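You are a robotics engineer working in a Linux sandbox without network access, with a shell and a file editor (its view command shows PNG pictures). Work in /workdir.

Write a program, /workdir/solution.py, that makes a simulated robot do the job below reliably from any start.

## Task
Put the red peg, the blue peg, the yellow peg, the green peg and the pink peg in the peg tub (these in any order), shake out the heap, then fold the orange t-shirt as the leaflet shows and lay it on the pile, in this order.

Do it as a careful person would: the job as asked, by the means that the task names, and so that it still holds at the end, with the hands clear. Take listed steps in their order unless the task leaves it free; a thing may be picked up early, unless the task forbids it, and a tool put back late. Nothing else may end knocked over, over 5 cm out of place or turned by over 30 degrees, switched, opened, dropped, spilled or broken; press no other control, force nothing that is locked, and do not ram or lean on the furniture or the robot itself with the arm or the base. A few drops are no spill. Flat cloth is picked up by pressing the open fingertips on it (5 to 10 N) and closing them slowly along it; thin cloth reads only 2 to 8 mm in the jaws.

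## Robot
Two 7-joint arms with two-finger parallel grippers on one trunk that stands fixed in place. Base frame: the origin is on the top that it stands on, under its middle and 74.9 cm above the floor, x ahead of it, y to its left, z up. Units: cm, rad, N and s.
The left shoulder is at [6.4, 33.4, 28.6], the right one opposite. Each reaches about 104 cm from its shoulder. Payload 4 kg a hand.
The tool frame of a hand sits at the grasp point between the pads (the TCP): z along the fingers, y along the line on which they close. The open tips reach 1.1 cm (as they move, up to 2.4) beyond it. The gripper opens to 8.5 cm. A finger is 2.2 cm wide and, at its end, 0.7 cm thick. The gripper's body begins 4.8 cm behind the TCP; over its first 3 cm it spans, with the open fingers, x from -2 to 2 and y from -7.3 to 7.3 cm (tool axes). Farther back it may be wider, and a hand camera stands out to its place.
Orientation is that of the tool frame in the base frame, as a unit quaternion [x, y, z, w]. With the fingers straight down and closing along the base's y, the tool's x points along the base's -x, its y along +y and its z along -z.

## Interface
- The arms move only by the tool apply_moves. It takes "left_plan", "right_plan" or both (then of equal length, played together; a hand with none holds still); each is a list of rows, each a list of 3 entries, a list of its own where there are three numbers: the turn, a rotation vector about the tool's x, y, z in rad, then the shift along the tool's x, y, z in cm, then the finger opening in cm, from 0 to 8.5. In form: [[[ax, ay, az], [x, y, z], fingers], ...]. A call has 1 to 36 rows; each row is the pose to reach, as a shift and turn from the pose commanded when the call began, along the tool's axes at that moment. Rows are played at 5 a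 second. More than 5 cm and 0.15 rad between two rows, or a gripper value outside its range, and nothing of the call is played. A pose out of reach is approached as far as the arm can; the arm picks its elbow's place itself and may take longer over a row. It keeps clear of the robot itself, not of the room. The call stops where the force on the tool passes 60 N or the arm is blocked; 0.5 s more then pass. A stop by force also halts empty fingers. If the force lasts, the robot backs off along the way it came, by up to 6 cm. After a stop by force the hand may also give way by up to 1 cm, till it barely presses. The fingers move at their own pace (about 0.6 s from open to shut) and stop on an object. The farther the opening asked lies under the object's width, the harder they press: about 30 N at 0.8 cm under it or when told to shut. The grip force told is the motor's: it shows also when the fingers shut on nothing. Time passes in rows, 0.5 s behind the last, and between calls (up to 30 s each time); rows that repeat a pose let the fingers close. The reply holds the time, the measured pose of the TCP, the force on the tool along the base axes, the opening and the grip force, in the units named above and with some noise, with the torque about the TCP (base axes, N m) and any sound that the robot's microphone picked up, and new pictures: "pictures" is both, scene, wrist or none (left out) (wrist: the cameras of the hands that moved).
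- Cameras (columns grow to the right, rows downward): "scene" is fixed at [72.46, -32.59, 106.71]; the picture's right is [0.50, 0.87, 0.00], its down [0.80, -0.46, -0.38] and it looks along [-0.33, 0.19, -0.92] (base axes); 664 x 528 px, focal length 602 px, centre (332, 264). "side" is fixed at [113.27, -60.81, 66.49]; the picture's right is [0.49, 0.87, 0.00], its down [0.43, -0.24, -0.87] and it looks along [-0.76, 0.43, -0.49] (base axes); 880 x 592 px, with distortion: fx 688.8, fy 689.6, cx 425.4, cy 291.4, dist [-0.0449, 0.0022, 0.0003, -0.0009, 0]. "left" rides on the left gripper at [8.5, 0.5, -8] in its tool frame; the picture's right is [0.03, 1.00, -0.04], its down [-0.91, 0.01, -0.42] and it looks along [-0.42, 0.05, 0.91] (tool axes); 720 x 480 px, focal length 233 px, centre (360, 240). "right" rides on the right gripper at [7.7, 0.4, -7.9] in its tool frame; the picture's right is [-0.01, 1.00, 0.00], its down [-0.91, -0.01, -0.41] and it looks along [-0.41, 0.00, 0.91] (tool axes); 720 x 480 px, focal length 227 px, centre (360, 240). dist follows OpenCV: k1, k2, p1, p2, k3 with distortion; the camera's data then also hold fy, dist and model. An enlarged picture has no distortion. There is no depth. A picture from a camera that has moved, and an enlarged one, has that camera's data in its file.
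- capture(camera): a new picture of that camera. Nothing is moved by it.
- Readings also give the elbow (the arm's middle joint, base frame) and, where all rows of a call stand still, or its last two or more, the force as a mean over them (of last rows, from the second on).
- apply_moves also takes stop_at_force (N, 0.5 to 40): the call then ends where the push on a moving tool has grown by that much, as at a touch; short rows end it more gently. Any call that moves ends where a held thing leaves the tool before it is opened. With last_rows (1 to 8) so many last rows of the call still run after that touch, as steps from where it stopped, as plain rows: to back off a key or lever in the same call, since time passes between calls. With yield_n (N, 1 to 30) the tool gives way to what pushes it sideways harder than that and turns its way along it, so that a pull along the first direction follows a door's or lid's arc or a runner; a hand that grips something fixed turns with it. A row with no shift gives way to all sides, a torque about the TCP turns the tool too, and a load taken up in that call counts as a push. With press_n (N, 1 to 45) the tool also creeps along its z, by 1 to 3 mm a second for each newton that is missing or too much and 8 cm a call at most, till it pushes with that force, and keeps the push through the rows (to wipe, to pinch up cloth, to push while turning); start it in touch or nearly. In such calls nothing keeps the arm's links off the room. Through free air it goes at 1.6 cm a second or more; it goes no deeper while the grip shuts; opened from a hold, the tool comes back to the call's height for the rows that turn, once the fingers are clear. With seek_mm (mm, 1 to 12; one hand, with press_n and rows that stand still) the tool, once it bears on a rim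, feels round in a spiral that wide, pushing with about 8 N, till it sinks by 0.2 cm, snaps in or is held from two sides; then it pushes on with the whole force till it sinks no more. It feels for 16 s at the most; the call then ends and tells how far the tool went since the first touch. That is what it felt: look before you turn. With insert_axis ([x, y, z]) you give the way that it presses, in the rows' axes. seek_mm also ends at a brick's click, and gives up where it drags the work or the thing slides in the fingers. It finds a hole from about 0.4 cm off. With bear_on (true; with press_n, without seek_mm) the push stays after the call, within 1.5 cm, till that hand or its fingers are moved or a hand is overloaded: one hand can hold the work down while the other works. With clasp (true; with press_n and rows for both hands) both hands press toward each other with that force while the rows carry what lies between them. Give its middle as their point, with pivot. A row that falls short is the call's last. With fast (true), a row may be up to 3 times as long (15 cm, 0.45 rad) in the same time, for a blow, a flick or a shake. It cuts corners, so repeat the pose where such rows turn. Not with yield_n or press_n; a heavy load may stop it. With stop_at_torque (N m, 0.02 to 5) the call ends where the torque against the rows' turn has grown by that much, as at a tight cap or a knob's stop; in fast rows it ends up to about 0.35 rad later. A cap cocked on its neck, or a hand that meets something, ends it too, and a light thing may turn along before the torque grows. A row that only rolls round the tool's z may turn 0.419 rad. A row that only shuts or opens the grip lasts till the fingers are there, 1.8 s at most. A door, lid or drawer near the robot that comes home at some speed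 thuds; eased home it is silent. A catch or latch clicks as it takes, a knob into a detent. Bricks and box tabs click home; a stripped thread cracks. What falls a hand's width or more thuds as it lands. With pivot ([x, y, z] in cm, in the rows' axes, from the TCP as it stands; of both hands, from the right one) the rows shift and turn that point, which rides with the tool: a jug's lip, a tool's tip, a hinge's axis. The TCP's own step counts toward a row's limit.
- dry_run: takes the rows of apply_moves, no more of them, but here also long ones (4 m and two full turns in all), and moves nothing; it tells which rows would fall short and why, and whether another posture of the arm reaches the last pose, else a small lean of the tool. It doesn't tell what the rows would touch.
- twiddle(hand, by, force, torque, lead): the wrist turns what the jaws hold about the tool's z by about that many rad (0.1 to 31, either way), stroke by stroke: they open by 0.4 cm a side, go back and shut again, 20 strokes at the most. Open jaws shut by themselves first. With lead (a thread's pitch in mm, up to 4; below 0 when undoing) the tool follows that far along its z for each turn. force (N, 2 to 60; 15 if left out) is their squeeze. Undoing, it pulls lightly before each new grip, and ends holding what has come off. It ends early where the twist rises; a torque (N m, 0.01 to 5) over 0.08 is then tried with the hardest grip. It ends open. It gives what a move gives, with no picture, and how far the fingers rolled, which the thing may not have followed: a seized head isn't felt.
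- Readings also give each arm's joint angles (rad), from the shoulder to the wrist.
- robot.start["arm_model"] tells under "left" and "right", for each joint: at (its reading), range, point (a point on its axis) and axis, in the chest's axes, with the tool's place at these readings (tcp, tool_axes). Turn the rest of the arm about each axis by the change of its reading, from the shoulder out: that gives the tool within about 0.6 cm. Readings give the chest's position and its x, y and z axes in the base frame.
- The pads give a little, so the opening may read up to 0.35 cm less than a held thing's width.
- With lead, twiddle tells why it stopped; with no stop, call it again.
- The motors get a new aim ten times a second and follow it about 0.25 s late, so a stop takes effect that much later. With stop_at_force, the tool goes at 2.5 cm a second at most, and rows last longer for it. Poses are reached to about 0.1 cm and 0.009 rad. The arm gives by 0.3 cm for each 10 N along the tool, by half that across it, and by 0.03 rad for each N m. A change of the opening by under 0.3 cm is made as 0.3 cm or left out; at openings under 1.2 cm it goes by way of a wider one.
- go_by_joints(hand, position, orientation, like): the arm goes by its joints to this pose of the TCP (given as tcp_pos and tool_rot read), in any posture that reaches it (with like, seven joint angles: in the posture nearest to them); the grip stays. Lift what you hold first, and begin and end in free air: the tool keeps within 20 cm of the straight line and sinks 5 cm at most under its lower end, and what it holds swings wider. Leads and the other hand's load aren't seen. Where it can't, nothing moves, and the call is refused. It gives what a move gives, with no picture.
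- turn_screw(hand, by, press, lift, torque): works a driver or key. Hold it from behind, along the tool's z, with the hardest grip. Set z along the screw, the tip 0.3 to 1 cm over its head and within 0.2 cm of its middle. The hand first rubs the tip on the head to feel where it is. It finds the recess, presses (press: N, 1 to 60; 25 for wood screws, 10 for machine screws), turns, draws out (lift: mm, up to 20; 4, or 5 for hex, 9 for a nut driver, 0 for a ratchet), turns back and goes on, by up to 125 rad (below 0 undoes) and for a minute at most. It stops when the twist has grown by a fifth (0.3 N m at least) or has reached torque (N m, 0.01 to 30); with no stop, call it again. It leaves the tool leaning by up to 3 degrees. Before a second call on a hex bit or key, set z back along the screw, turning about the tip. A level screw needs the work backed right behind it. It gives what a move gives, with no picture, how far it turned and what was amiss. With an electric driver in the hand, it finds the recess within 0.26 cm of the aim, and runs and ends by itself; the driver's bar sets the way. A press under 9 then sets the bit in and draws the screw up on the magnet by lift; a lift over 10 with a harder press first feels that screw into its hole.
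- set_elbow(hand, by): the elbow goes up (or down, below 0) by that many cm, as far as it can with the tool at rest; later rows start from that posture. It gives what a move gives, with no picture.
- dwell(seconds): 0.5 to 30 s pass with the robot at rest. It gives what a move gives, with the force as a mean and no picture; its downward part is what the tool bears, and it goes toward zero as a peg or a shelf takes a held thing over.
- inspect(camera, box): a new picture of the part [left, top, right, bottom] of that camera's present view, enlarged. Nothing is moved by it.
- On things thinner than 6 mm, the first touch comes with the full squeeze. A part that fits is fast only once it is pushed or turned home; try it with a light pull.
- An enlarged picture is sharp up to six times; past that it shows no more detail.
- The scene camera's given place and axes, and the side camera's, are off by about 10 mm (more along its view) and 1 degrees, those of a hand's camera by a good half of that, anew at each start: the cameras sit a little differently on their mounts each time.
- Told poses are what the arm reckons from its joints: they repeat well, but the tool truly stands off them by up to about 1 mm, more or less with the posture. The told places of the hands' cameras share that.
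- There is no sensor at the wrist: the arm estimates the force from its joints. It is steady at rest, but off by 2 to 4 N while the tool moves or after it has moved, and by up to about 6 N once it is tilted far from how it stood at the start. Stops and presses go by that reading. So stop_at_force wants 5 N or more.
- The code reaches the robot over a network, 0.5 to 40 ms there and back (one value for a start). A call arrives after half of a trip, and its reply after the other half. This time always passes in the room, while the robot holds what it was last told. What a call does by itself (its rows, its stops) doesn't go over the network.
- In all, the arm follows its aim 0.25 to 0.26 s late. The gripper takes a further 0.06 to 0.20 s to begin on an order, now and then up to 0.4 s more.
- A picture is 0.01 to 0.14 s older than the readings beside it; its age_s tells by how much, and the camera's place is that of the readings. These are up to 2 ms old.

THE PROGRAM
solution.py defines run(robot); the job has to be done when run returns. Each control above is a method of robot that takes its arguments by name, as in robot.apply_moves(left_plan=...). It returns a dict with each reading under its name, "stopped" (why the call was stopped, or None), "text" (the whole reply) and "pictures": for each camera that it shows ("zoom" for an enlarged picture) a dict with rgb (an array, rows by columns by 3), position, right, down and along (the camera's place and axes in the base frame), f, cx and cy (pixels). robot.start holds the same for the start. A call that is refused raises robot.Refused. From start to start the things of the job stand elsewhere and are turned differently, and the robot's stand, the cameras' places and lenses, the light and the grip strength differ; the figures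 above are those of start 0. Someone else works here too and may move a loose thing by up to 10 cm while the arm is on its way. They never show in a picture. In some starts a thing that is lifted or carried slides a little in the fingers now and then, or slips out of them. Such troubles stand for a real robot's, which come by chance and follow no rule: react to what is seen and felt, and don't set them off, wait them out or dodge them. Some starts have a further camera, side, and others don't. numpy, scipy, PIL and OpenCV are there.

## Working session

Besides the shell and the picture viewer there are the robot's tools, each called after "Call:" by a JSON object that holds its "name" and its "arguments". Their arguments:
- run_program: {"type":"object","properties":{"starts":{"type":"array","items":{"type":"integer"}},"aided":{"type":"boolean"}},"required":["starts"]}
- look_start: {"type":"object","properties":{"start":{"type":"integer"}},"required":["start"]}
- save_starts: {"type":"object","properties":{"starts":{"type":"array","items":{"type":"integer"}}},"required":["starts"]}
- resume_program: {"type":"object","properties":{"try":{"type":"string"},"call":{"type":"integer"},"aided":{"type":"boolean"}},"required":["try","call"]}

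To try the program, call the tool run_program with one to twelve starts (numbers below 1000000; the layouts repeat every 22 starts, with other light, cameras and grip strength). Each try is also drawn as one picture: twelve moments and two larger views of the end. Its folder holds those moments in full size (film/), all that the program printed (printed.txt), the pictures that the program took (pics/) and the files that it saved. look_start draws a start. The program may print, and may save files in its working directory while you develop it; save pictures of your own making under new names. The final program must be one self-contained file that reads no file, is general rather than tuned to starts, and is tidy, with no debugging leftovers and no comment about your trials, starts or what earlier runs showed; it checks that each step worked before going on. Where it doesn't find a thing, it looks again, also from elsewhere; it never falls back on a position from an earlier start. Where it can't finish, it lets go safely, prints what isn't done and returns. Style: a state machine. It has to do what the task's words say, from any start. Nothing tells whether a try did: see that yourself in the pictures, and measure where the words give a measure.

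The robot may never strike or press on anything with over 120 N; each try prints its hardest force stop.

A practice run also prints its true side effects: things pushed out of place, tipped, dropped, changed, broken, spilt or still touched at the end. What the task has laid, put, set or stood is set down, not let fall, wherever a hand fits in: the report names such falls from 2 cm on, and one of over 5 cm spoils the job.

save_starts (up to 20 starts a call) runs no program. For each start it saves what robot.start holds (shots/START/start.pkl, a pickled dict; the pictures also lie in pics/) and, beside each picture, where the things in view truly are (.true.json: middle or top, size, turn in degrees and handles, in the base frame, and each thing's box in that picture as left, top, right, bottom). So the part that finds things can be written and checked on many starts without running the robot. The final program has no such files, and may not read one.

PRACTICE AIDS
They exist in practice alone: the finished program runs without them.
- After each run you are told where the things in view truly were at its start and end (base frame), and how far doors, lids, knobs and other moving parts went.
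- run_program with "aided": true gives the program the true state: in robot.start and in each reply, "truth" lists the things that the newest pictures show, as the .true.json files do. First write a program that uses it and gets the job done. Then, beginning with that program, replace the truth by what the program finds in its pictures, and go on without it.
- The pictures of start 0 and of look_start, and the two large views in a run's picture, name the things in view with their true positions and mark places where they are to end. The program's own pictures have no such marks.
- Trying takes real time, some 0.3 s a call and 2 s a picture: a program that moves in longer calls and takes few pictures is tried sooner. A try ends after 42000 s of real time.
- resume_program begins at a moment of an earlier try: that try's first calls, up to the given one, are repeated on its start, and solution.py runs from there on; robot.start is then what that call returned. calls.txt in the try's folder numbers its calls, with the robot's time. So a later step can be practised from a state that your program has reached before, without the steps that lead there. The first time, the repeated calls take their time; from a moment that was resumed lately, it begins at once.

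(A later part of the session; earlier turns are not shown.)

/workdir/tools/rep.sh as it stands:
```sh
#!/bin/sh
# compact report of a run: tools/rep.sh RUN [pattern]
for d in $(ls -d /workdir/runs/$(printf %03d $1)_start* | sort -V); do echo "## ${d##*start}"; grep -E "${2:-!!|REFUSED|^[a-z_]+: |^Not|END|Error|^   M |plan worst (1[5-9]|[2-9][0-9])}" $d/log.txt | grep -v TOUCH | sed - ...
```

Call:
{"name": "run_program", "arguments": {"starts": [132,133,134,135,136,137,138,139,140,141,142,143], "aided": true}}

```text
start 132: the program ran to its end; ended at 687 s after 359 calls; force stops 0; side effects: none; picture: runs/046_start132/film.png
truly, at the start (base frame, cm): red peg middle [23.7, -23.7, 0.6], turned 100.0 degrees; peg tub inside top [27.8, -11.7, 0.4], turned 6.0 degrees; blue peg middle [15.6, -24.2, -0.3], turned -77.0 degrees; yellow peg middle [34.5, -22.8, 0.6], turned 97.0 degrees; green peg middle [16.5, -35.7, -0.3], turned 150.0 degrees; pink peg middle [33.1, -36.8, 0.6], turned 125.0 degrees; orange t-shirt middle [62.1, -2.2, 2.3], its own corners (two of the hem, then the upper outer ends) [[66.5, -8.8, -0.7], [62.1, -3.0, -0.7], [68.0, 7.1, -0.8], [58.3, -10.9, -0.8]], the middle of its top edge [59.8, 6.2, -0.4], 21% lying open; peg tub middle [27.8, -11.7, 1.8], turned 6.0 degrees; folding leaflet middle [51.6, 24.7, 12.4], turned 7.0 degrees; peg board middle [28.9, -21.6, -0.4], turned 6.0 degrees
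truly, at the end (base frame, cm): red peg middle [24.4, -11.8, 1.0], turned 96.0 degrees; peg tub inside top [27.8, -11.7, 0.4], turned 6.0 degrees; blue peg middle [28.1, -11.5, 1.0], turned -81.0 degrees; yellow peg middle [31.7, -10.9, 1.0], turned 96.0 degrees; green peg middle [30.2, -11.4, 1.2], turned 99.0 degrees; pink peg middle [26.7, -11.7, 1.2], turned 97.0 degrees; orange t-shirt middle [95.2, -12.3, 5.6], its own corners (two of the hem, then the upper outer ends) [[87.3, -8.1, 5.0], [96.6, -2.9, 5.6], [99.3, -6.4, 5.9], [93.6, -8.8, 4.9]], the middle of its top edge [90.8, -2.2, 4.4], 28% lying open; folding leaflet middle [51.6, 24.7, 12.4], turned 7.0 degrees

start 133: the program ran to its end; ended at 701 s after 343 calls; force stops 0; side effects: none; picture: runs/046_start133/film.png
truly, at the start (base frame, cm): red peg middle [28.8, -25.5, 0.5], turned -38.0 degrees; peg tub inside top [17.0, -11.9, 1.2], turned 92.0 degrees; blue peg middle [28.2, -11.6, 1.4], turned 180.0 degrees; yellow peg middle [28.6, -6.1, 1.4], turned -177.0 degrees; green peg middle [41.6, -24.9, 0.5], turned -125.0 degrees; pink peg middle [41.7, -8.0, 1.4], turned -109.0 degrees; orange t-shirt middle [5.4, 15.9, 3.1], its own corners (two of the hem, then the upper outer ends) [[13.3, 16.8, 0.0], [6.1, 15.6, 0.0], [0.0, 25.5, 0.0], [11.3, 8.5, 0.0]], the middle of its top edge [-3.0, 17.7, 0.4], 20% lying open; peg board middle [27.0, -11.6, 0.4], turned 92.0 degrees; peg tub middle [17.0, -11.9, 2.6], turned 92.0 degrees
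truly, at the end (base frame, cm): red peg middle [17.7, -15.0, 1.8], turned 1.0 degrees; peg tub inside top [17.3, -11.5, 1.2], turned 89.0 degrees; blue peg middle [17.6, -7.9, 1.8], turned 177.0 degrees; yellow peg middle [17.4, -13.0, 2.0], turned -177.0 degrees; green peg middle [17.5, -9.8, 1.8], turned 178.0 degrees; pink peg middle [17.5, -11.4, 1.8], turned -177.0 degrees; orange t-shirt middle [27.8, 51.0, 6.7], its own corners (two of the hem, then the upper outer ends) [[22.6, 45.6, 5.6], [19.1, 51.5, 5.3], [24.5, 57.0, 7.0], [20.6, 50.1, 7.0]], the middle of its top edge [16.7, 49.5, 5.1], 27% lying open; folded cream t-shirt middle [26.5, 50.5, 3.9], turned 102.0 degrees; folded blue t-shirt middle [26.3, 50.9, 1.8], turned 99.0 degrees; pile board middle [26.5, 51.0, 0.4], turned 100.0 degrees

start 134: the program ran to its end; ended at 481 s after 261 calls; force stops 0; side effects: none; picture: runs/046_start134/film.png
truly, at the start (base frame, cm): red peg middle [21.2, -16.1, 1.2], turned 96.0 degrees; peg tub inside top [26.3, -4.5, 1.0], turned 2.0 degrees; blue peg middle [26.6, -15.7, 1.2], turned 90.0 degrees; yellow peg middle [12.3, -22.4, 0.3], turned -63.0 degrees; green peg middle [23.3, -25.8, 1.2], turned 86.0 degrees; pink peg middle [29.2, -30.4, 1.2], turned -139.0 degrees; orange t-shirt middle [53.8, 4.0, 2.9], its own corners (two of the hem, then the upper outer ends) [[56.1, -3.6, -0.2], [53.6, 3.3, -0.2], [62.3, 11.1, -0.2], [47.6, -3.1, -0.2]], the middle of its top edge [54.1, 12.7, 0.2], 21% lying open; folding leaflet middle [42.3, 27.5, 13.0], turned 6.0 degrees; peg board middle [26.5, -14.5, 0.2], turned 2.0 degrees; peg tub middle [26.3, -4.5, 2.4], turned 2.0 degrees
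truly, at the end (base frame, cm): red peg middle [29.9, -4.2, 1.6], turned 90.0 degrees; peg tub inside top [26.2, -4.4, 1.0], turned 1.0 degrees; blue peg middle [22.8, -4.5, 1.6], turned 93.0 degrees; yellow peg middle [24.2, -4.8, 1.8], turned -90.0 degrees; green peg middle [26.4, -4.5, 1.6], turned 92.0 degrees; pink peg middle [28.5, -4.3, 1.8], turned -87.0 degrees; orange t-shirt middle [84.4, -14.6, 6.2], its own corners (two of the hem, then the upper outer ends) [[82.5, -4.7, 5.6], [90.4, -8.5, 5.6], [89.8, -10.0, 7.1], [81.4, -13.1, 6.0]], the middle of its top edge [88.7, -4.3, 4.9], 27% lying open; folding leaflet middle [42.3, 27.5, 13.0], turned 6.0 degrees

start 135: the program ran to its end; ended at 445 s after 241 calls; force stops 0; side effects: none; picture: runs/046_start135/film.png
truly, at the start (base frame, cm): red peg middle [23.1, -24.8, 0.9], turned 99.0 degrees; peg tub inside top [27.5, -12.9, 0.7], turned 5.0 degrees; blue peg middle [15.6, -30.9, 0.0], turned 156.0 degrees; yellow peg middle [33.9, -24.1, 0.9], turned 96.0 degrees; green peg middle [25.8, -34.3, 0.9], turned 89.0 degrees; pink peg middle [18.1, -38.7, 0.2], turned 62.0 degrees; orange t-shirt middle [59.0, -1.0, 2.6], its own corners (two of the hem, then the upper outer ends) [[59.5, -8.9, -0.4], [58.6, -1.7, -0.4], [68.8, 4.0, -0.5], [51.3, -6.5, -0.5]], the middle of its top edge [61.2, 7.4, -0.1], 21% lying open; folding leaflet middle [59.0, 23.3, 12.7], turned 0.0 degrees; peg board middle [28.4, -22.8, -0.1], turned 5.0 degrees; peg tub middle [27.5, -12.9, 2.1], turned 5.0 degrees
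truly, at the end (base frame, cm): red peg middle [22.2, -13.4, 1.3], turned 98.0 degrees; peg tub inside top [26.3, -12.9, 0.7], turned 5.0 degrees; blue peg middle [26.3, -13.1, 1.3], turned 98.0 degrees; yellow peg middle [29.8, -12.8, 1.3], turned 95.0 degrees; green peg middle [23.7, -13.3, 1.5], turned 95.0 degrees; pink peg middle [28.1, -13.4, 1.5], turned 100.0 degrees; orange t-shirt middle [94.3, -12.1, 6.1], its own corners (two of the hem, then the upper outer ends) [[88.8, -6.8, 4.9], [94.8, -5.1, 5.2], [97.9, -3.2, 4.6], [91.7, -11.5, 6.6]], the middle of its top edge [89.0, -1.6, 4.6], 29% lying open; folding leaflet middle [59.0, 23.3, 12.7], turned 0.0 degrees

start 136: the program ran to its end; ended at 437 s after 235 calls; force stops 0; side effects: none; picture: runs/046_start136/film.png
truly, at the start (base frame, cm): red peg middle [17.7, -20.1, 1.2], turned 91.0 degrees; peg tub inside top [23.7, -8.9, 1.0], turned -3.0 degrees; blue peg middle [23.1, -20.1, 1.2], turned 85.0 degrees; yellow peg middle [28.5, -21.0, 1.2], turned 88.0 degrees; green peg middle [10.7, -18.5, 0.3], turned 103.0 degrees; pink peg middle [27.5, -34.4, 1.2], turned -128.0 degrees; orange t-shirt middle [63.2, -1.9, 2.9], its own corners (two of the hem, then the upper outer ends) [[63.6, -9.9, -0.2], [62.9, -2.6, -0.2], [73.1, 2.9, -0.2], [55.5, -7.4, -0.2]], the middle of its top edge [65.6, 6.4, 0.2], 21% lying open; peg tub middle [23.7, -8.9, 2.4], turned -3.0 degrees; peg board middle [23.2, -18.9, 0.1], turned -3.0 degrees; folding leaflet middle [65.9, 23.3, 12.9], turned 3.0 degrees
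truly, at the end (base frame, cm): red peg middle [27.4, -9.0, 1.6], turned 85.0 degrees; peg tub inside top [23.7, -8.9, 1.0], turned -4.0 degrees; blue peg middle [20.2, -9.0, 1.6], turned 88.0 degrees; yellow peg middle [23.6, -8.7, 1.6], turned 86.0 degrees; green peg middle [25.5, -8.8, 1.6], turned 85.0 degrees; pink peg middle [22.0, -8.8, 1.6], turned -94.0 degrees; orange t-shirt middle [91.6, -25.6, 6.2], its own corners (two of the hem, then the upper outer ends) [[89.6, -18.7, 5.0], [98.2, -20.8, 5.1], [98.6, -25.6, 7.2], [87.4, -21.1, 6.5]], the middle of its top edge [97.3, -14.0, 4.6], 30% lying open; folding leaflet middle [65.9, 23.3, 12.9], turned 3.0 degrees

start 137: the program ran to its end; ended at 492 s after 270 calls; force stops 0; side effects: none; picture: runs/046_start137/film.png
truly, at the start (base frame, cm): red peg middle [22.6, -22.3, 1.4], turned 100.0 degrees; peg tub inside top [26.7, -10.3, 1.2], turned 6.0 degrees; blue peg middle [15.4, -22.2, 0.5], turned 114.0 degrees; yellow peg middle [33.4, -21.4, 1.4], turned 97.0 degrees; green peg middle [20.4, -36.3, 1.2], turned -26.0 degrees; pink peg middle [32.4, -30.8, 1.4], turned 103.0 degrees; orange t-shirt middle [56.9, 0.5, 3.0], its own corners (two of the hem, then the upper outer ends) [[58.6, -7.3, 0.0], [56.6, -0.3, 0.0], [65.8, 6.9, 0.0], [50.1, -6.2, 0.0]], the middle of its top edge [57.7, 9.1, 0.4], 21% lying open; peg tub middle [26.7, -10.3, 2.6], turned 6.0 degrees; folding leaflet middle [61.1, 25.6, 13.1], turned 1.0 degrees; peg board middle [27.8, -20.2, 0.3], turned 6.0 degrees
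truly, at the end (base frame, cm): red peg middle [23.0, -10.9, 1.8], turned 97.0 degrees; peg tub inside top [26.7, -10.3, 1.2], turned 6.0 degrees; blue peg middle [26.5, -10.5, 1.8], turned 100.0 degrees; yellow peg middle [30.5, -9.9, 1.8], turned 98.0 degrees; green peg middle [28.4, -10.8, 1.8], turned -84.0 degrees; pink peg middle [24.5, -10.7, 1.9], turned 92.0 degrees; orange t-shirt middle [92.5, -10.9, 6.3], its own corners (two of the hem, then the upper outer ends) [[90.9, -1.8, 5.4], [100.9, -4.5, 5.3], [100.9, -6.9, 6.5], [89.1, -7.4, 5.8]], the middle of its top edge [94.5, 0.8, 5.1], 29% lying open; folding leaflet middle [61.1, 25.6, 13.1], turned 1.0 degrees

start 138: the program ran to its end; ended at 582 s after 309 calls; force stops 0; side effects: none; picture: runs/046_start138/film.png
truly, at the start (base frame, cm): red peg middle [18.6, -22.6, 1.5], turned 96.0 degrees; peg tub inside top [23.5, -10.9, 1.3], turned 2.0 degrees; blue peg middle [29.8, -37.3, 1.4], turned 75.0 degrees; yellow peg middle [29.4, -22.5, 1.5], turned 93.0 degrees; green peg middle [14.8, -38.2, 1.2], turned -119.0 degrees; pink peg middle [11.4, -14.6, 0.6], turned 75.0 degrees; orange t-shirt middle [59.3, -3.8, 3.1], its own corners (two of the hem, then the upper outer ends) [[63.1, -10.8, 0.1], [59.3, -4.5, 0.1], [66.2, 4.9, 0.1], [54.7, -12.0, 0.1]], the middle of its top edge [57.9, 4.8, 0.5], 21% lying open; peg tub middle [23.5, -10.9, 2.7], turned 2.0 degrees
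truly, at the end (base frame, cm): red peg middle [27.3, -11.5, 1.9], turned 91.0 degrees; peg tub inside top [23.6, -11.6, 1.3], turned 2.0 degrees; blue peg middle [25.3, -11.9, 1.9], turned 93.0 degrees; yellow peg middle [23.4, -12.5, 1.9], turned 94.0 degrees; green peg middle [21.4, -12.4, 2.1], turned -88.0 degrees; pink peg middle [20.0, -12.1, 1.9], turned 95.0 degrees; orange t-shirt middle [84.8, -23.7, 6.4], its own corners (two of the hem, then the upper outer ends) [[84.7, -13.2, 5.6], [94.2, -18.6, 5.3], [93.9, -26.1, 6.2], [80.0, -20.9, 6.4]], the middle of its top edge [86.8, -12.2, 5.2], 30% lying open; folding leaflet middle [65.6, 23.1, 13.2], turned 6.0 degrees

start 139: the program ran to its end; ended at 651 s after 330 calls; force stops 0; side effects: none; picture: runs/046_start139/film.png
truly, at the start (base frame, cm): red peg middle [26.6, -38.3, 1.4], turned -149.0 degrees; peg tub inside top [26.9, -13.6, 1.2], turned 0.0 degrees; blue peg middle [26.9, -24.8, 1.4], turned 88.0 degrees; yellow peg middle [33.2, -39.1, 1.4], turned -34.0 degrees; green peg middle [16.3, -39.7, 0.7], turned -42.0 degrees; pink peg middle [13.8, -21.7, 0.5], turned 66.0 degrees; orange t-shirt middle [59.7, -5.2, 3.1], its own corners (two of the hem, then the upper outer ends) [[61.4, -12.9, 0.0], [59.4, -5.9, 0.0], [68.6, 1.3, 0.0], [53.0, -11.9, 0.0]], the middle of its top edge [60.5, 3.5, 0.4], 20% lying open; peg tub middle [26.9, -13.6, 2.6], turned 0.0 degrees; peg board middle [26.9, -23.6, 0.3], turned 0.0 degrees; folding leaflet middle [62.5, 20.6, 13.2], turned 3.0 degrees
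truly, at the end (base frame, cm): red peg middle [26.9, -13.7, 1.8], turned 92.0 degrees; peg tub inside top [26.8, -13.7, 1.2], turned 0.0 degrees; blue peg middle [23.4, -13.8, 1.8], turned 90.0 degrees; yellow peg middle [25.0, -14.2, 1.8], turned -90.0 degrees; green peg middle [28.5, -13.8, 2.0], turned -87.0 degrees; pink peg middle [30.3, -13.8, 1.8], turned 91.0 degrees; orange t-shirt middle [90.1, -20.3, 6.2], its own corners (two of the hem, then the upper outer ends) [[81.8, -14.0, 5.6], [96.0, -10.6, 5.8], [95.9, -15.6, 6.8], [80.8, -19.5, 6.2]], the middle of its top edge [85.3, -9.4, 5.2], 31% lying open; folding leaflet middle [62.5, 20.6, 13.2], turned 3.0 degrees

start 140: the program ran to its end; ended at 1001 s after 537 calls; force stops 0; side effects: wa pile board was pushed out of place; wa tee is still touched; picture: runs/046_start140/film.png
truly, at the start (base frame, cm): red peg middle [23.0, -15.8, 1.5], turned 100.0 degrees; peg tub inside top [27.1, -3.7, 1.3], turned 6.0 degrees; blue peg middle [16.7, -19.8, 0.6], turned -81.0 degrees; yellow peg middle [33.8, -14.9, 1.5], turned 97.0 degrees; green peg middle [32.3, -28.1, 1.5], turned 32.0 degrees; pink peg middle [17.2, -29.5, 0.6], turned -76.0 degrees; orange t-shirt middle [64.5, 9.2, 3.1], its own corners (two of the hem, then the upper outer ends) [[66.7, 1.6, 0.1], [64.3, 8.5, 0.1], [73.1, 16.2, 0.1], [58.2, 2.2, 0.1]], the middle of its top edge [64.9, 17.9, 0.5], 21% lying open; folding leaflet middle [51.0, 32.4, 13.2], turned 0.0 degrees; peg tub middle [27.1, -3.7, 2.7], turned 6.0 degrees; peg board middle [28.2, -13.7, 0.4], turned 6.0 degrees
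truly, at the end (base frame, cm): red peg middle [23.6, -4.2, 1.9], turned 98.0 degrees; peg tub inside top [27.1, -3.8, 1.3], turned 6.0 degrees; blue peg middle [27.0, -4.2, 1.9], turned -85.0 degrees; yellow peg middle [30.4, -3.4, 1.9], turned 97.0 degrees; green peg middle [25.4, -3.9, 1.9], turned 95.0 degrees; pink peg middle [28.8, -3.9, 1.9], turned -81.0 degrees; orange t-shirt middle [73.8, 4.8, 6.4], its own corners (two of the hem, then the upper outer ends) [[77.1, 13.1, 5.9], [82.0, 6.4, 5.8], [80.2, 8.1, 5.7], [72.8, 15.3, 7.2]], the middle of its top edge [83.2, 11.1, 5.2], 29% lying open; folded cream t-shirt middle [74.4, 4.7, 4.0], turned -56.0 degrees; folded blue t-shirt middle [74.7, 3.6, 1.9], turned -59.0 degrees; pile board middle [75.4, 5.8, 0.4], turned -59.0 degrees; folding leaflet middle [50.5, 33.9, 13.2], turned -4.0 degrees; peg tub middle [27.1, -3.8, 2.7], turned 6.0 degrees; peg board middle [28.2, -13.7, 0.4], turned 6.0 degrees

start 141: the program ran to its end; ended at 534 s after 275 calls; force stops 0; side effects: none; picture: runs/046_start141/film.png
truly, at the start (base frame, cm): red peg middle [18.4, -21.3, 0.9], turned 95.0 degrees; peg tub inside top [23.5, -9.7, 0.7], turned 1.0 degrees; blue peg middle [23.8, -20.9, 0.9], turned 89.0 degrees; yellow peg middle [8.2, -12.1, 0.0], turned -116.0 degrees; green peg middle [9.9, -23.0, 0.0], turned 136.0 degrees; pink peg middle [27.4, -30.6, 0.9], turned 98.0 degrees; orange t-shirt middle [54.4, 3.8, 2.6], its own corners (two of the hem, then the upper outer ends) [[56.3, -3.9, -0.4], [54.1, 3.1, -0.4], [63.2, 10.5, -0.5], [47.8, -3.0, -0.5]], the middle of its top edge [55.1, 12.5, -0.1], 20% lying open; folding leaflet middle [47.9, 28.4, 12.7], turned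 3.0 degrees; peg board middle [23.8, -19.7, -0.1], turned 1.0 degrees; peg tub middle [23.5, -9.7, 2.1], turned 1.0 degrees
truly, at the end (base frame, cm): red peg middle [26.8, -9.7, 1.3], turned 93.0 degrees; peg tub inside top [23.5, -9.7, 0.7], turned 1.0 degrees; blue peg middle [20.2, -9.6, 1.3], turned 92.0 degrees; yellow peg middle [24.0, -10.4, 1.3], turned -87.0 degrees; green peg middle [25.0, -9.9, 2.5], turned 89.0 degrees; pink peg middle [22.3, -9.9, 1.5], turned 90.0 degrees; orange t-shirt middle [89.4, -9.4, 5.9], its own corners (two of the hem, then the upper outer ends) [[82.1, -6.0, 5.1], [89.0, 0.2, 5.6], [91.5, -3.5, 5.5], [82.5, -9.1, 6.5]], the middle of its top edge [81.5, -0.1, 4.7], 29% lying open; folding leaflet middle [47.9, 28.4, 12.7], turned 3.0 degrees

start 142: the program ran to its end; ended at 457 s after 240 calls; force stops 0; side effects: none; picture: runs/046_start142/film.png
truly, at the start (base frame, cm): red peg middle [20.1, -18.7, 1.4], turned 104.0 degrees; peg tub inside top [23.5, -6.4, 1.2], turned 10.0 degrees; blue peg middle [10.1, -9.7, 0.5], turned -104.0 degrees; yellow peg middle [30.8, -17.1, 1.4], turned 101.0 degrees; green peg middle [21.6, -33.1, 1.4], turned 119.0 degrees; pink peg middle [29.7, -31.3, 1.4], turned 44.0 degrees; orange t-shirt middle [57.7, 4.0, 3.1], its own corners (two of the hem, then the upper outer ends) [[61.0, -3.2, 0.0], [57.6, 3.3, 0.0], [65.2, 12.1, 0.0], [52.5, -3.8, 0.0]], the middle of its top edge [56.9, 12.7, 0.4], 20% lying open; peg board middle [25.2, -16.3, 0.4], turned 10.0 degrees; folding leaflet middle [43.8, 28.2, 13.2], turned 5.0 degrees; folded cream t-shirt middle [83.3, -11.1, 3.9], turned -16.0 degrees; folded blue t-shirt middle [83.7, -11.7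, 1.8], turned -18.0 degrees; peg tub middle [23.5, -6.4, 2.6], turned 10.0 degrees; pile board middle [83.8, -11.4, 0.4], turned -17.0 degrees
truly, at the end (base frame, cm): red peg middle [19.8, -7.0, 1.8], turned 96.0 degrees; peg tub inside top [23.5, -6.4, 1.2], turned 10.0 degrees; blue peg middle [23.7, -6.6, 1.8], turned -78.0 degrees; yellow peg middle [27.3, -5.5, 1.8], turned 94.0 degrees; green peg middle [25.3, -6.1, 1.8], turned 103.0 degrees; pink peg middle [22.0, -6.9, 1.8], turned 101.0 degrees; orange t-shirt middle [82.7, -13.2, 6.3], its own corners (two of the hem, then the upper outer ends) [[80.9, -5.3, 5.7], [89.1, -7.2, 5.5], [87.7, -13.3, 5.8], [77.7, -5.3, 6.3]], the middle of its top edge [86.4, -2.1, 5.1], 29% lying open; folding leaflet middle [43.8, 28.2, 13.2], turned 5.0 degrees

start 143: the program ran to its end; ended at 471 s after 248 calls; force stops 0; side effects: none; picture: runs/046_start143/film.png
truly, at the start (base frame, cm): red peg middle [13.2, -18.8, 0.5], turned 103.0 degrees; peg tub inside top [24.8, -9.1, 1.2], turned 3.0 degrees; blue peg middle [25.3, -20.3, 1.4], turned 91.0 degrees; yellow peg middle [30.7, -20.6, 1.4], turned 94.0 degrees; green peg middle [22.1, -30.4, 1.4], turned 87.0 degrees; pink peg middle [30.3, -33.7, 1.4], turned -150.0 degrees; orange t-shirt middle [61.8, 0.4, 3.0], its own corners (two of the hem, then the upper outer ends) [[62.8, -7.5, 0.0], [61.5, -0.3, 0.0], [71.3, 6.0, 0.0], [54.5, -5.7, 0.0]], the middle of its top edge [63.5, 8.9, 0.4], 21% lying open; folding leaflet middle [58.7, 27.9, 13.1], turned -3.0 degrees; peg tub middle [24.8, -9.1, 2.6], turned 3.0 degrees; peg board middle [25.2, -19.1, 0.3], turned 3.0 degrees
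truly, at the end (base frame, cm): red peg middle [24.6, -8.9, 1.8], turned 90.0 degrees; peg tub inside top [24.6, -9.0, 1.2], turned 2.0 degrees; blue peg middle [21.2, -9.6, 1.8], turned 96.0 degrees; yellow peg middle [28.0, -8.9, 1.8], turned 93.0 degrees; green peg middle [22.9, -9.2, 1.8], turned 94.0 degrees; pink peg middle [26.3, -9.0, 1.8], turned -89.0 degrees; orange t-shirt middle [91.5, -18.5, 6.3], its own corners (two of the hem, then the upper outer ends) [[83.1, -14.5, 5.5], [89.7, -8.9, 5.1], [94.5, -14.3, 7.1], [87.5, -15.5, 6.5]], the middle of its top edge [86.0, -8.2, 5.1], 27% lying open; folding leaflet middle [58.7, 27.9, 13.1], turned -3.0 degrees
```

```bash
cd /workdir; W=170 tools/rep.sh 46 '!!|REFUSED|^[a-z_]+: |^Not|END|Error|^   M c[0-9]+ check_pile' | grep -v 'TOUCH\|CAP\|!! hardest' | sed 's/ at \[.*//' | uniq -c | cut -c5-
```

```text
  1 ## 132
  1 M c336 check_pile collar=0.902 length=22.4 width=18.8 dv=0.0232 du=-0.0759 turn=1.82 edges=0.595 out=0.631 pull=0.64 nu=-0.555 nv=11.4
  1 END t=687.4 real=7097 cpu=67
  1 ## 133
  2 study_pile: the arms can't get there
  1 c101 apply_m24 R[-1.2,1,37.3] h78 l[11,64] o4.03 F[-0,1,-1] sw36 !! right hand out of reach: row 12 (row 12: the arm would meet the robot's body; short by 0.2 cm and 0.07
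  1 c104 apply_m14 R[-1.2,0.9,37.4] h78 l[12,65] o4.03 F[1,-0,-0] sw8 !! right hand out of reach: row 2 (row 2: the arm would meet the robot's body; short by 0.2 cm and 0.052
  1 study_pile: a move fell short
  1 shake_out: the arms can't get there
  1 M c312 check_pile collar=0.947 length=22.3 width=18.1 dv=0.269 du=-0.285 turn=-0.16 edges=0.71 out=0.622 pull=1.26 nu=-1.08 nv=11.2
  1 END t=700.8 real=4752 cpu=82
  1 ## 134
  1 M c228 check_pile collar=0.449 length=22.9 width=18 dv=0.285 du=0.855 turn=3.17 edges=1.97 out=0.743 pull=1.94 nu=1.62 nv=11.2
  1 M c238 check_pile collar=0.282 length=22.3 width=17.7 dv=0.0895 du=0.238 turn=0.47 edges=0.913 out=0.453 pull=0.262 nu=0.144 nv=11.4
  1 END t=481.1 real=4965 cpu=54
  1 ## 135
  1 M c220 check_pile collar=1.67 length=23.2 width=18.9 dv=0.979 du=-0.525 turn=-0.912 edges=1.26 out=0.389 pull=0.953 nu=0.825 nv=12.4
  1 END t=445.3 real=4177 cpu=44
  1 ## 136
  1 c74 apply_m1 L[10.8,-18.6,0.2] h-87 l[-15,-15] o0.64 F[0,-0,1] sw0 !! stopped in row 1 (left hand): the held thing left the tool
  1 take_peg: what was held left the fingers
  1 M c219 check_pile collar=0.182 length=24.5 width=19 dv=0.97 du=-0.277 turn=-2.39 edges=2.16 out=0.74 pull=0.946 nu=-0.751 nv=12.6
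  1 END t=436.8 real=3957 cpu=46
  1 ## 137
  1 M c252 check_pile collar=1.68 length=23.1 width=18.8 dv=0.243 du=-0.698 turn=-3.86 edges=1.53 out=0.826 pull=0.214 nu=0.188 nv=11.7
  1 END t=492.1 real=4879 cpu=49
  1 ## 138
  1 c70 apply_m7 L[29.4,-39.5,8.6] h-106 l[-8,-27] o0.52 F[-1,-2,-0] sw2 !! stopped in row 1 (left hand): the held thing left the tool
  1 stow_peg: what was held left the fingers
  1 c96 apply_m8 R[31.6,-25.5,10.5] h75 l[-0,-1] o0.52 F[1,-0,2] sw1 !! heard: thud / stopped in row 5 (right hand): the held thing left the tool
  1 stow_peg: what was held left the fingers
  1 M c257 check_pile collar=1.31 length=21.8 width=18.5 dv=-1.23 du=-2.11 turn=-5.13 edges=3.32 out=0.432 pull=2.15 nu=-1.86 nv=9.8
  1 M c269 check_pile collar=1.43 length=22.4 width=19.6 dv=0.00708 du=-1.42 turn=0.859 edges=1.92 out=1 pull=0.285 nu=0.164 nv=11.1
  1 END t=581.6 real=5426 cpu=61
  1 ## 139
  1 c149 apply_m2 L[35.8,-13.9,48.5] h-0 l[31,-23] o0.0 F[2,-0,2] sw1 R[66.5,-8.3,48.6] h150 l[33,14] o0.33 F[1,-0,-2] sw7 !! stopped in row 2 (left hand): the held thing lef
  1 lay_by_shoulders: what was held left the fingers
  1 M c312 check_pile collar=1.76 length=23.3 width=19.4 dv=0.417 du=-0.337 turn=0.798 edges=0.762 out=0.417 pull=1.59 nu=1.33 nv=11.7
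  1 END t=651.3 real=6573 cpu=61
  1 ## 140
  1 M c221 check_pile collar=2.04 length=23.8 width=18.5 dv=0.429 du=0.235 turn=3.18 edges=1.36 out=0.905 pull=2.94 nu=2.63 nv=11.8
  1 M c243 check_pile collar=2.01 length=24.7 width=18.5 dv=1.42 du=0.0197 turn=1.38 edges=2.52 out=0.796 pull=2.33 nu=2.14 nv=13
  1 M c267 check_pile collar=2.39 length=23.7 width=18.4 dv=0.71 du=-0.41 turn=-1.08 edges=1.3 out=0.816 pull=1.75 nu=0.706 nv=11.8
  1 M c277 check_pile collar=2.5 length=24 width=18.3 dv=0.947 du=-0.73 turn=-3.13 edges=1.98 out=0.535 pull=0.593 nu=0.917 nv=11.7
  1 lay_by_hem: the fingers have no room there
  1 END t=1001.0 real=9414 cpu=98
  1 ## 141
  1 M c251 check_pile collar=0.977 length=23.4 width=18 dv=-0.181 du=-0.262 turn=-4.04 edges=1.55 out=0.717 pull=0.655 nu=-0.374 nv=11.7
  1 END t=534.2 real=5184 cpu=53
  1 ## 142
  1 M c223 check_pile collar=0.769 length=23.1 width=19.1 dv=-0.567 du=-0.209 turn=-0.434 edges=0.744 out=0.372 pull=1.1 nu=-0.952 nv=11.2
  1 END t=456.5 real=4675 cpu=51
  1 ## 143
  1 M c229 check_pile collar=0.457 length=22.9 width=17.6 dv=0.5 du=0.0546 turn=-2.29 edges=1.17 out=0.905 pull=0.0571 nu=0.021 nv=11.8
  1 END t=470.8 real=4794 cpu=52
```

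```bash
cd /workdir && ST=check_pile python3 tools/strips.py 46 | tail -3
```

```text
/workdir/view/a.png (480, 1800, 3)
```

View /workdir/view/a.png

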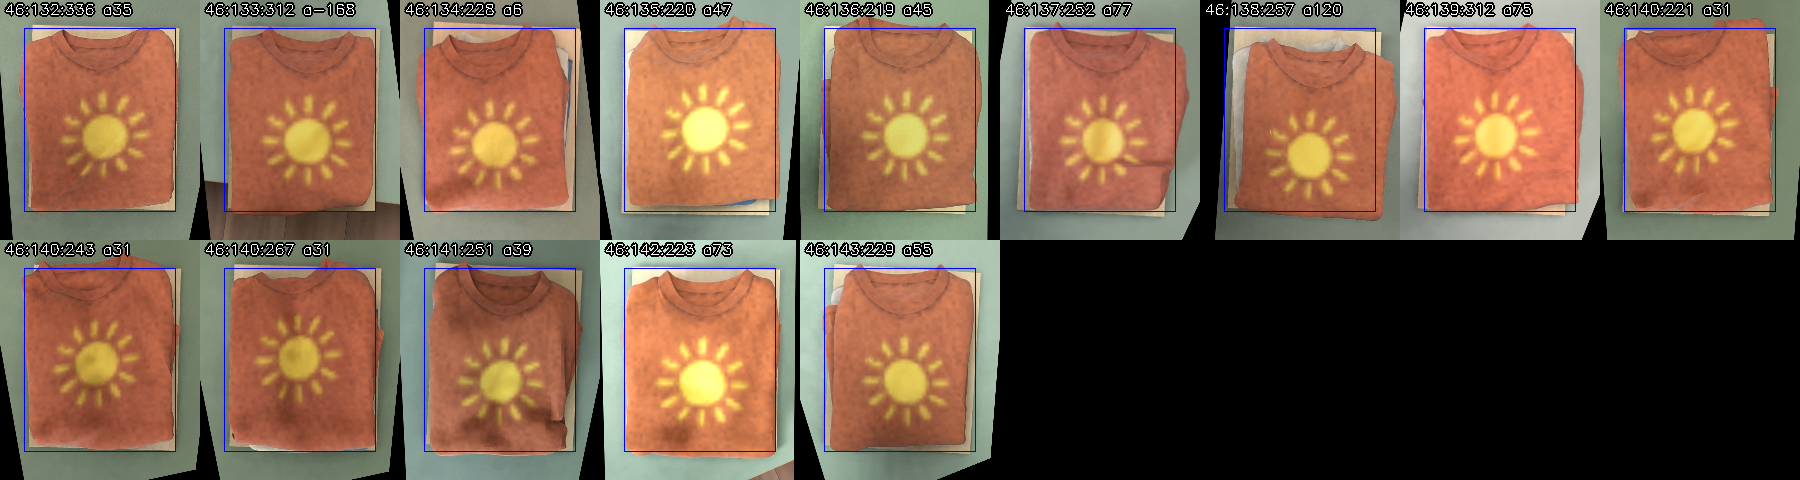

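```bash
cd /workdir && sed -n '/== study_pile/,/== judge/p' runs/046_start133/log.txt | cut -c1-260 | head -70
```

```text
== study_pile t=150.7 c95
study_pile: the arms can't get there
== recover t=150.7 c95
== clear_hands t=150.7 c95
   c96 [218s] t=152.5 apply_m1 L[28.1,-4.4,27.1] h-90 l[5,-11] o2.77 F[-0,-0,-1] sw8 R[42,-43.9,36.5] h0 l[0,-0] o2.95 F[1,-2,-0] sw8
   c97 [219s] t=153.4 apply_m2 L[33.3,-1.4,30.1] h-90 l[5,-11] o2.81 F[1,1,-1] sw8 R[40.3,-49.5,39.6] h0 l[0,-0] o2.95 F[-1,0,-0] sw8
   c98 [222s] t=156.4 apply_m11 L[42,44,36.3] h-60 l[0,0] o3.1 F[0,0,0] sw4 R[42,-44,35.9] h0 l[0,0] o2.95 F[0,-0,-0] sw8
== study_pile t=156.4 c98
study_pile: the arms can't get there
== recover t=156.4 c98
== clear_hands t=156.4 c98
   c99 [224s] t=158.1 apply_m1 L[42,44,36.5] h-60 l[0,0] o2.77 F[-1,0,-1] sw4 R[42,-44,36.2] h0 l[0,0] o2.95 F[1,-1,-0] sw8
== study_pile t=158.1 c99
   plan worst 5.2 0.14s 
   c100 [233s] t=166.4 apply_m36 R[0.4,1.8,37.7] h42 l[-7,61] o4.03 F[1,1,-1] sw7
   c101 [237s] t=169.3 apply_m24 R[-1.2,1,37.3] h78 l[11,64] o4.03 F[-0,1,-1] sw36 !! right hand out of reach: row 12 (row 12: the arm would meet the robot's body; short by 0.2 cm and 0.07 rad) qL[-0.723, 0.182, -0.529, 1.422, 0.094, 1.562, 1.244] qR[1.047, -0
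   c102 [238s] t=170.3 dwell
   c103 [243s] t=175.0 set_elb R[-1.2,1,37.3] h77 l[11,65] o4.03 F[1,0,-1] sw8
   c104 [244s] t=175.9 apply_m14 R[-1.2,0.9,37.4] h78 l[12,65] o4.03 F[1,-0,-0] sw8 !! right hand out of reach: row 2 (row 2: the arm would meet the robot's body; short by 0.2 cm and 0.052 rad) qL[-0.723, 0.182, -0.529, 1.422, 0.094, 1.562, 1.244] qR[2.211, -0
   c105 [246s] t=176.9 dwell
study_pile: a move fell short
== recover t=176.9 c105
== clear_hands t=176.9 c105
   c106 [247s] t=178.1 apply_m1 L[42,44,36.8] h-60 l[0,0] o2.81 F[0,1,-3] sw4 R[-1.2,0.7,37.7] h78 l[12,65] o2.77 F[0,1,-1] sw8
   c107 [248s] t=179.1 apply_m2 L[40.2,49.7,39.8] h-60 l[0,0] o2.81 F[0,0,-0] sw3 R[-1.2,0.9,40.6] h78 l[12,64] o2.77 F[-0,-1,-2] sw9
   c108 [263s] t=190.2 apply_m36 L[41.8,45,36.7] h-60 l[0,0] o3.1 F[2,0,-0] sw3 R[41.9,-29.5,36.9] h-0 l[0,0] o3.02 F[-1,0,-0] sw17
   c109 [265s] t=191.5 apply_m4 L[42,44,36] h-60 l[-0,-0] o3.1 F[1,1,-1] sw4 R[42,-44.1,36] h-0 l[-0,-0] o3.02 F[0,-0,0] sw21
   c110 [267s] t=193.3 set_elb R[42,-44,36] h0 l[-0,-0] o3.02 F[1,-0,-1] sw7
   c111 [275s] t=200.4 go_by_j R[42.1,-44,36] h0 l[-0,-0] o3.02 F[1,-1,-1] sw1
== study_pile t=200.4 c111
   room {'table': np.float64(-0.10087976223797035), 'leaflet': ([-12.1, 33.5], 332), 'pile': ([-17.9, 2.3], 104), 'board': ([27.2, -11.6], 2), 'tub': ([17.1, -11.9], -88), 'heap': array([ 5.07370518, 16.5438247 ])}
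== survey t=200.4 c111
   c112 [277s] t=201.5 apply_m3 L[43.9,44.6,40.9] h-60 l[-0,-0] o3.96 F[0,-0,-1] sw4 R[43.9,-44.6,40.9] h0 l[-0,-0] o4.03 F[-0,-1,0] sw1
   c113 [282s] t=205.8 go_by_j L[55,32,48] h0 l[40,-0] o4.0 F[-1,-1,-1] sw0
   c114 [285s] t=208.5 go_by_j R[55,-31.9,48] h-0 l[40,-0] o4.03 F[0,1,0] sw0
   c115 [286s] t=208.5 capture
   c116 [287s] t=208.5 capture
   c117 [290s] t=211.2 apply_m7 L[47,29,46] h90 l[0,22] o3.96 F[2,-0,0] sw3 R[47,-29,46.1] h-90 l[0,-22] o4.03 F[1,-2,0] sw3
   c118 [291s] t=211.2 capture
   c119 [292s] t=211.2 capture
   c120 [296s] t=214.1 apply_m10 L[51.1,31,35] h-50 l[9,-11] o3.96 F[-1,0,1] sw21 R[51,-31.1,34.9] h50 l[9,11] o4.03 F[-1,1,-1] sw20
   c121 [297s] t=214.1 capture
   c122 [297s] t=214.1 capture
   room {'table': np.float64(-0.10087976223797035), 'leaflet': ([-18.8, 10.4], 101), 'pile': ([26.2, 51.4], 8), 'board': ([9.3, -7.6], 156), 'tub': ([9.3, -7.6], 156), 'heap': array([ 4.47286822, 16.49612403])}
== touch_table t=214.1 c122
   c123 [306s] t=219.7 apply_m17 L[41.9,43.9,36] h-45 l[-0,0] o3.96 F[-1,-0,0] sw19 R[22.7,25.6,2.6] h75 l[0,-0] o0.0 F[-1,-0,0] sw17
   c124 [308s] t=221.8 set_elb L[41.9,43.9,36] h-45 l[-0,0] o3.96 F[0,-0,0] sw7
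   c125 [312s] t=224.0 set_elb R[22.7,25.6,2.4] h75 l[0,-0] o0.0 F[1,0,-1] sw4
   c126 [317s] t=227.4 apply_m23 R[22.7,25.6,-0.2] h75 l[0,-0] o0.0 F[-0,-2,1] sw5 !! stopped in row 14 (right hand): TOUCH
   c127 [318s] t=228.1 apply_m1 R[22.6,25.5,3.8] h75 l[0,-0] o0.0 F[1,0,-1] sw5
   room {'table': np.float64(-0.1001462409814663), 'leaflet': ([-18.8, 10.4], 101), 'pile': ([26.2, 51.4], 8), 'board': ([9.3, -7.6], 156), 'tub': ([9.3, -7.6], 156), 'heap': array([ 4.47286822, 16.49612403])}
== choose_peg t=228.1 c127
   c128 [324s] t=233.2 apply_m18 L[13.7,-0.7,28.4] h-120 l[0,0] o3.96 F[-0,-1,-2] sw12 R[42,-44,35.9] h30 l[-0,0] o2.99 F[1,-0,-2] sw0
   c129 [326s] t=234.7 set_elb L[13.7,-0.7,28.4] h-120 l[0,0] o3.96 F[1,0,-1] sw7
   c130 [327s] t=234.7 capture
== choose_peg t=234.7 c130
   c131 [333s] t=240.3 apply_m22 L[42.1,43.9,35.8] h-60 l[-0,-0] o3.96 F[-1,0,0] sw2 R[4.5,-13.6,30] h60 l[14,12] o4.0 F[1,0,-1] sw32
   c132 [336s] t=242.9 set_elb R[4.5,-13.7,30.1] h60 l[14,12] o4.0 F[0,0,-0] sw11
   c133 [337s] t=242.9 capture
== choose_peg t=242.9 c133
   c134 [344s] t=248.8 apply_m23 L[9.4,-20.3,34.8] h-210 l[-14,-11] o3.96 F[0,0,-0] sw14 R[42,-44,35.9] h45 l[-14,4] o4.0 F[-1,-1,-1] sw7
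   c135 [346s] t=250.9 set_elb L[9.4,-20.3,34.9] h-210 l[-14,-11] o3.96 F[2,0,0] sw5
   c136 [347s] t=250.9 capture
== choose_peg t=250.9 c136
   c137 [354s] t=256.2 apply_m21 L[42.1,43.9,35.9] h-60 l[-0,-0] o3.96 F[1,-0,0] sw2 R[13.7,-16.7,39.4] h45 l[13,-6] o4.0 F[1,0,0] sw1
   c138 [355s] t=256.2 capture
== choose_peg t=256.2 c138
   c139 [360s] t=260.7 apply_m17 L[14,6,44.3] h-135 l[0,-0] o3.96 F[1,0,-1] sw0 R[42,-44,35.8] h45 l[-0,0] o4.0 F[0,-0,1] sw7
   c140 [361s] t=260.7 capture
== choose_peg t=260.7 c140
```

```bash
cd /workdir && cat tools/surv.py; cat dev/src/22_eyes.py; sed -n '1,/^class Grid/p' dev/src/20_view.py; grep -h '   room' runs/046_start133/log.txt | cut -c1-200
```

```text
"""survey check on all runs"""
from pk import *
import math
def err(f, t):
    if f is None or t is None: return "None"
    c = t.get("centre") or t.get("top"); return f"{S.norm(f.origin - c[:2]):4.1f} {((math.degrees(f.angle) - t['yaw']) + 45) % 90 - 45:3.0f}"
def cases(starts=None, every=False):
    out = {}
    for d in sorted(glob.glob("/workdir/runs/0*_start*")):
        run, s = int(os.path.basename(d)[:3]), int(d.split("start")[1])
        if (len(glob.glob(d + "/p*.pkl")) > 7 and run >= 26 or os.path.exists(d + "/survey.pkl")) and (not starts or s in starts): out[(s, run) if every else s] = (run, s, d)
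    return sorted(out.values(), key=lambda c: (c[1] % 22, c[0]))
def get(run, s, d):
    c = f"/tmp/surv_{run}_{s}.pkl"
    if run >= 26:
        ds = [load(f) for f in files(run, s)[:8]]; truth = ds[-1]["truth"]; mem = ds[6]["mem"]
        views = [S.View(x["pic"], x["hand"]).corrected(mem["error"]) for x in ds[:6]]; e = S.Eyes(None); e.balance(views); print([(e.tint[h] - mem["tint"][h])[:2].round(2).tolist() for h in S.HANDS], end=" "); return views, truth
    L = pickle.load(open(d + "/survey.pkl", "rb")); truth = {}; views = []; tint = {}
    for a, b in L:
        rep = a if isinstance(a, dict) else b
        for x in rep["truth"]: truth[x["name"]] = x
        for h, p in rep["pictures"].items():
            if h in S.HANDS and len(views) < 6: views.append(S.View(p, h))
    e = S.Eyes(None); e.balance(views); e.calibrate(views); return views, truth
if __name__ == "__main__":
  for run, s, d in cases(list(map(int, sys.argv[1:])), os.environ.get("ALL")):
    views, truth = get(run, s, d)
    r = S.Room(); ok = r.survey(views)
    print(s, run, ok, "leaflet", err(r.leaflet, truth.get("folding leaflet")), "pile", err(r.pile, truth.get("folded cream t-shirt")), "board", err(r.board, truth.get("peg board")), "tub", err(r.tub, truth.get("peg tub")), flush=True)
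class Eyes:
    """The hand cameras, with what their own pictures tell of how they sit on their brackets."""

    def __init__(self, arms):
        self.arms = arms
        self.tint = dict.fromkeys(HANDS, np.zeros(3))
        self.glare = dict.fromkeys(HANDS, 0.0)
        self.error = np.zeros((2, 6))
        self.last_used = None

    def take(self, hand):
        self.last_used = hand
        picture = self.arms.call("capture", camera=hand)["pictures"][hand]
        return View(picture, hand).balanced(self.tint[hand]).corrected(self.error)

    def enlarge(self, view, points):
        """A sharper picture of the part of a view that shows the four points."""
        pixels, size = view.pixels(points), view.rgb.shape[1::-1]
        low, high = np.clip(pixels.min(0) - 8, 0, size), np.clip(pixels.max(0) + 8, 0, size)
        reply = self.arms.call("inspect", camera=view.hand, box=[int(v) for v in (*low, *high)])
        return View(reply["pictures"]["zoom"], view.hand).corrected(self.error).balanced_like(view, points)

    def balance(self, views):
        """Find the table's colour for each camera: the greenest of those that cover much of the space before the robot."""
        space, edges = xyz(np.stack(np.mgrid[0:100, -45:50], -1), 0.0), np.arange(-0.6, 0.3, 0.01)
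        for hand in HANDS:
            own = [view for view in views if view.hand == hand]
            tones = np.concatenate([view.sample(space).reshape(-1, 3) + view.tint for view in own])
            tones = tones[(tones[:, 2] > 4.1) & (tones[:, 2] < math.log(256))]
            counts = ndimage.gaussian_filter(np.histogram2d(tones[:, 0], tones[:, 1], [edges, edges])[0], 1.5)
            peaks = np.argwhere((counts == ndimage.maximum_filter(counts, 7)) & (counts >= 0.3 * counts.max()))
            self.tint[hand] = np.array([*edges[peaks[0]] + 0.005, 5.2])
            brightness = np.median([view.balanced(self.tint[hand]).tint[2] for view in own])
            self.glare[hand] = over(brightness, math.log(215))

    def calibrate(self, views):
        """Shift and turn each camera on its bracket till the rays to marks seen in two views meet."""
        marks = [view.marks() for view in views]
        pairs = [(i, j, *marks[i][0][best.queryIdx], *marks[j][0][best.trainIdx])
                 for i, j in itertools.combinations(range(len(views)), 2) if min(len(marks[i][0]), len(marks[j][0])) > 2
                 for best, second in cv2.BFMatcher().knnMatch(marks[i][1], marks[j][1], k=2)
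                 if best.distance < 0.8 * second.distance]

        def misses(error, pairs):
            for view in views:
                view.corrected(error.reshape(2, 6))
            places, axes = np.array([v.position for v in views]), np.array([v.axes for v in views])
            i, j = pairs[:, :2].astype(int).T
            a, b = np.einsum("ni,nij->nj", pairs[:, 2:5], axes[i]), np.einsum("ni,nij->nj", pairs[:, 5:], axes[j])
            base, normal = places[j] - places[i], np.cross(a, b)
            depths = np.stack([(np.cross(base, ray) * normal).sum(1) for ray in (b, a)], 1) / (norm(normal)[:, None] ** 2 + 1e-9)
            sound = (depths.min(1) > 18) & (depths.max(1) < 250) & (norm(normal) > 0.1)
            return views[0].focal * (base * unit(normal)).sum(1) / (norm(depths) + 1e-9), sound

        def residuals(error, scale):
            miss = misses(error, pairs)[0]
            return np.r_[np.sign(miss) * np.sqrt(np.log1p((miss / scale) ** 2)), error / 0.6]

        pairs = np.reshape(pairs, (-1, 8))
        miss, sound = misses(self.error, pairs)
        pairs = pairs[sound & (np.abs(miss) < 12)]
        for scale in (3.0, 1.0, 0.4) if len(pairs) > 60 else ():
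            self.error = least_squares(residuals, self.error.ravel(), args=(scale,)).x.reshape(2, 6)
        for view in views:
            view.corrected(self.error)


# ---------------------------------------------------------------- pictures

class Grid:
   room {'table': -0.4, 'leaflet': ([-12.1, 33.5], 332), 'pile': ([-17.9, 2.3], 104), 'board': ([26.5, -11.5], 0), 'tub': ([26.5, -11.5], 0), 'heap': array([ 5.07370518, 16.5438247 ])}
   room {'table': np.float64(-0.10087976223797035), 'leaflet': ([-12.1, 33.5], 332), 'pile': ([-17.9, 2.3], 104), 'board': ([26.5, -11.5], 0), 'tub': ([26.5, -11.5], 0), 'heap': array([ 5.07370518, 16
   room {'table': np.float64(-0.10087976223797035), 'leaflet': ([-12.1, 33.5], 332), 'pile': ([-17.9, 2.3], 104), 'board': ([27.2, -11.6], 2), 'tub': ([17.1, -11.9], -88), 'heap': array([ 5.07370518, 
   room {'table': np.float64(-0.10087976223797035), 'leaflet': ([-18.8, 10.4], 101), 'pile': ([26.2, 51.4], 8), 'board': ([9.3, -7.6], 156), 'tub': ([9.3, -7.6], 156), 'heap': array([ 4.47286822, 16.4
   room {'table': np.float64(-0.1001462409814663), 'leaflet': ([-18.8, 10.4], 101), 'pile': ([26.2, 51.4], 8), 'board': ([9.3, -7.6], 156), 'tub': ([9.3, -7.6], 156), 'heap': array([ 4.47286822, 16.49
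   room {'table': np.float64(-0.1001462409814663), 'leaflet': ([-8.6, 15.8], 92), 'pile': ([25.4, 51.5], 12), 'board': ([26.5, -11.5], 0), 'tub': ([26.5, -11.5], 0), 'heap': array([ 2.70512821, 15.445
   room {'table': np.float64(-0.11847299369523323), 'leaflet': ([-8.6, 15.8], 92), 'pile': ([25.4, 51.5], 12), 'board': ([26.5, -11.5], 0), 'tub': ([26.5, -11.5], 0), 'heap': array([ 2.70512821, 15.44
   room {'table': np.float64(-0.11847299369523323), 'leaflet': ([-8.6, 15.8], 92), 'pile': ([26.9, 50.9], 191), 'board': ([27.0, -11.7], 2), 'tub': ([17.2, -11.9], -90), 'heap': array([ 2.70512821, 15
```

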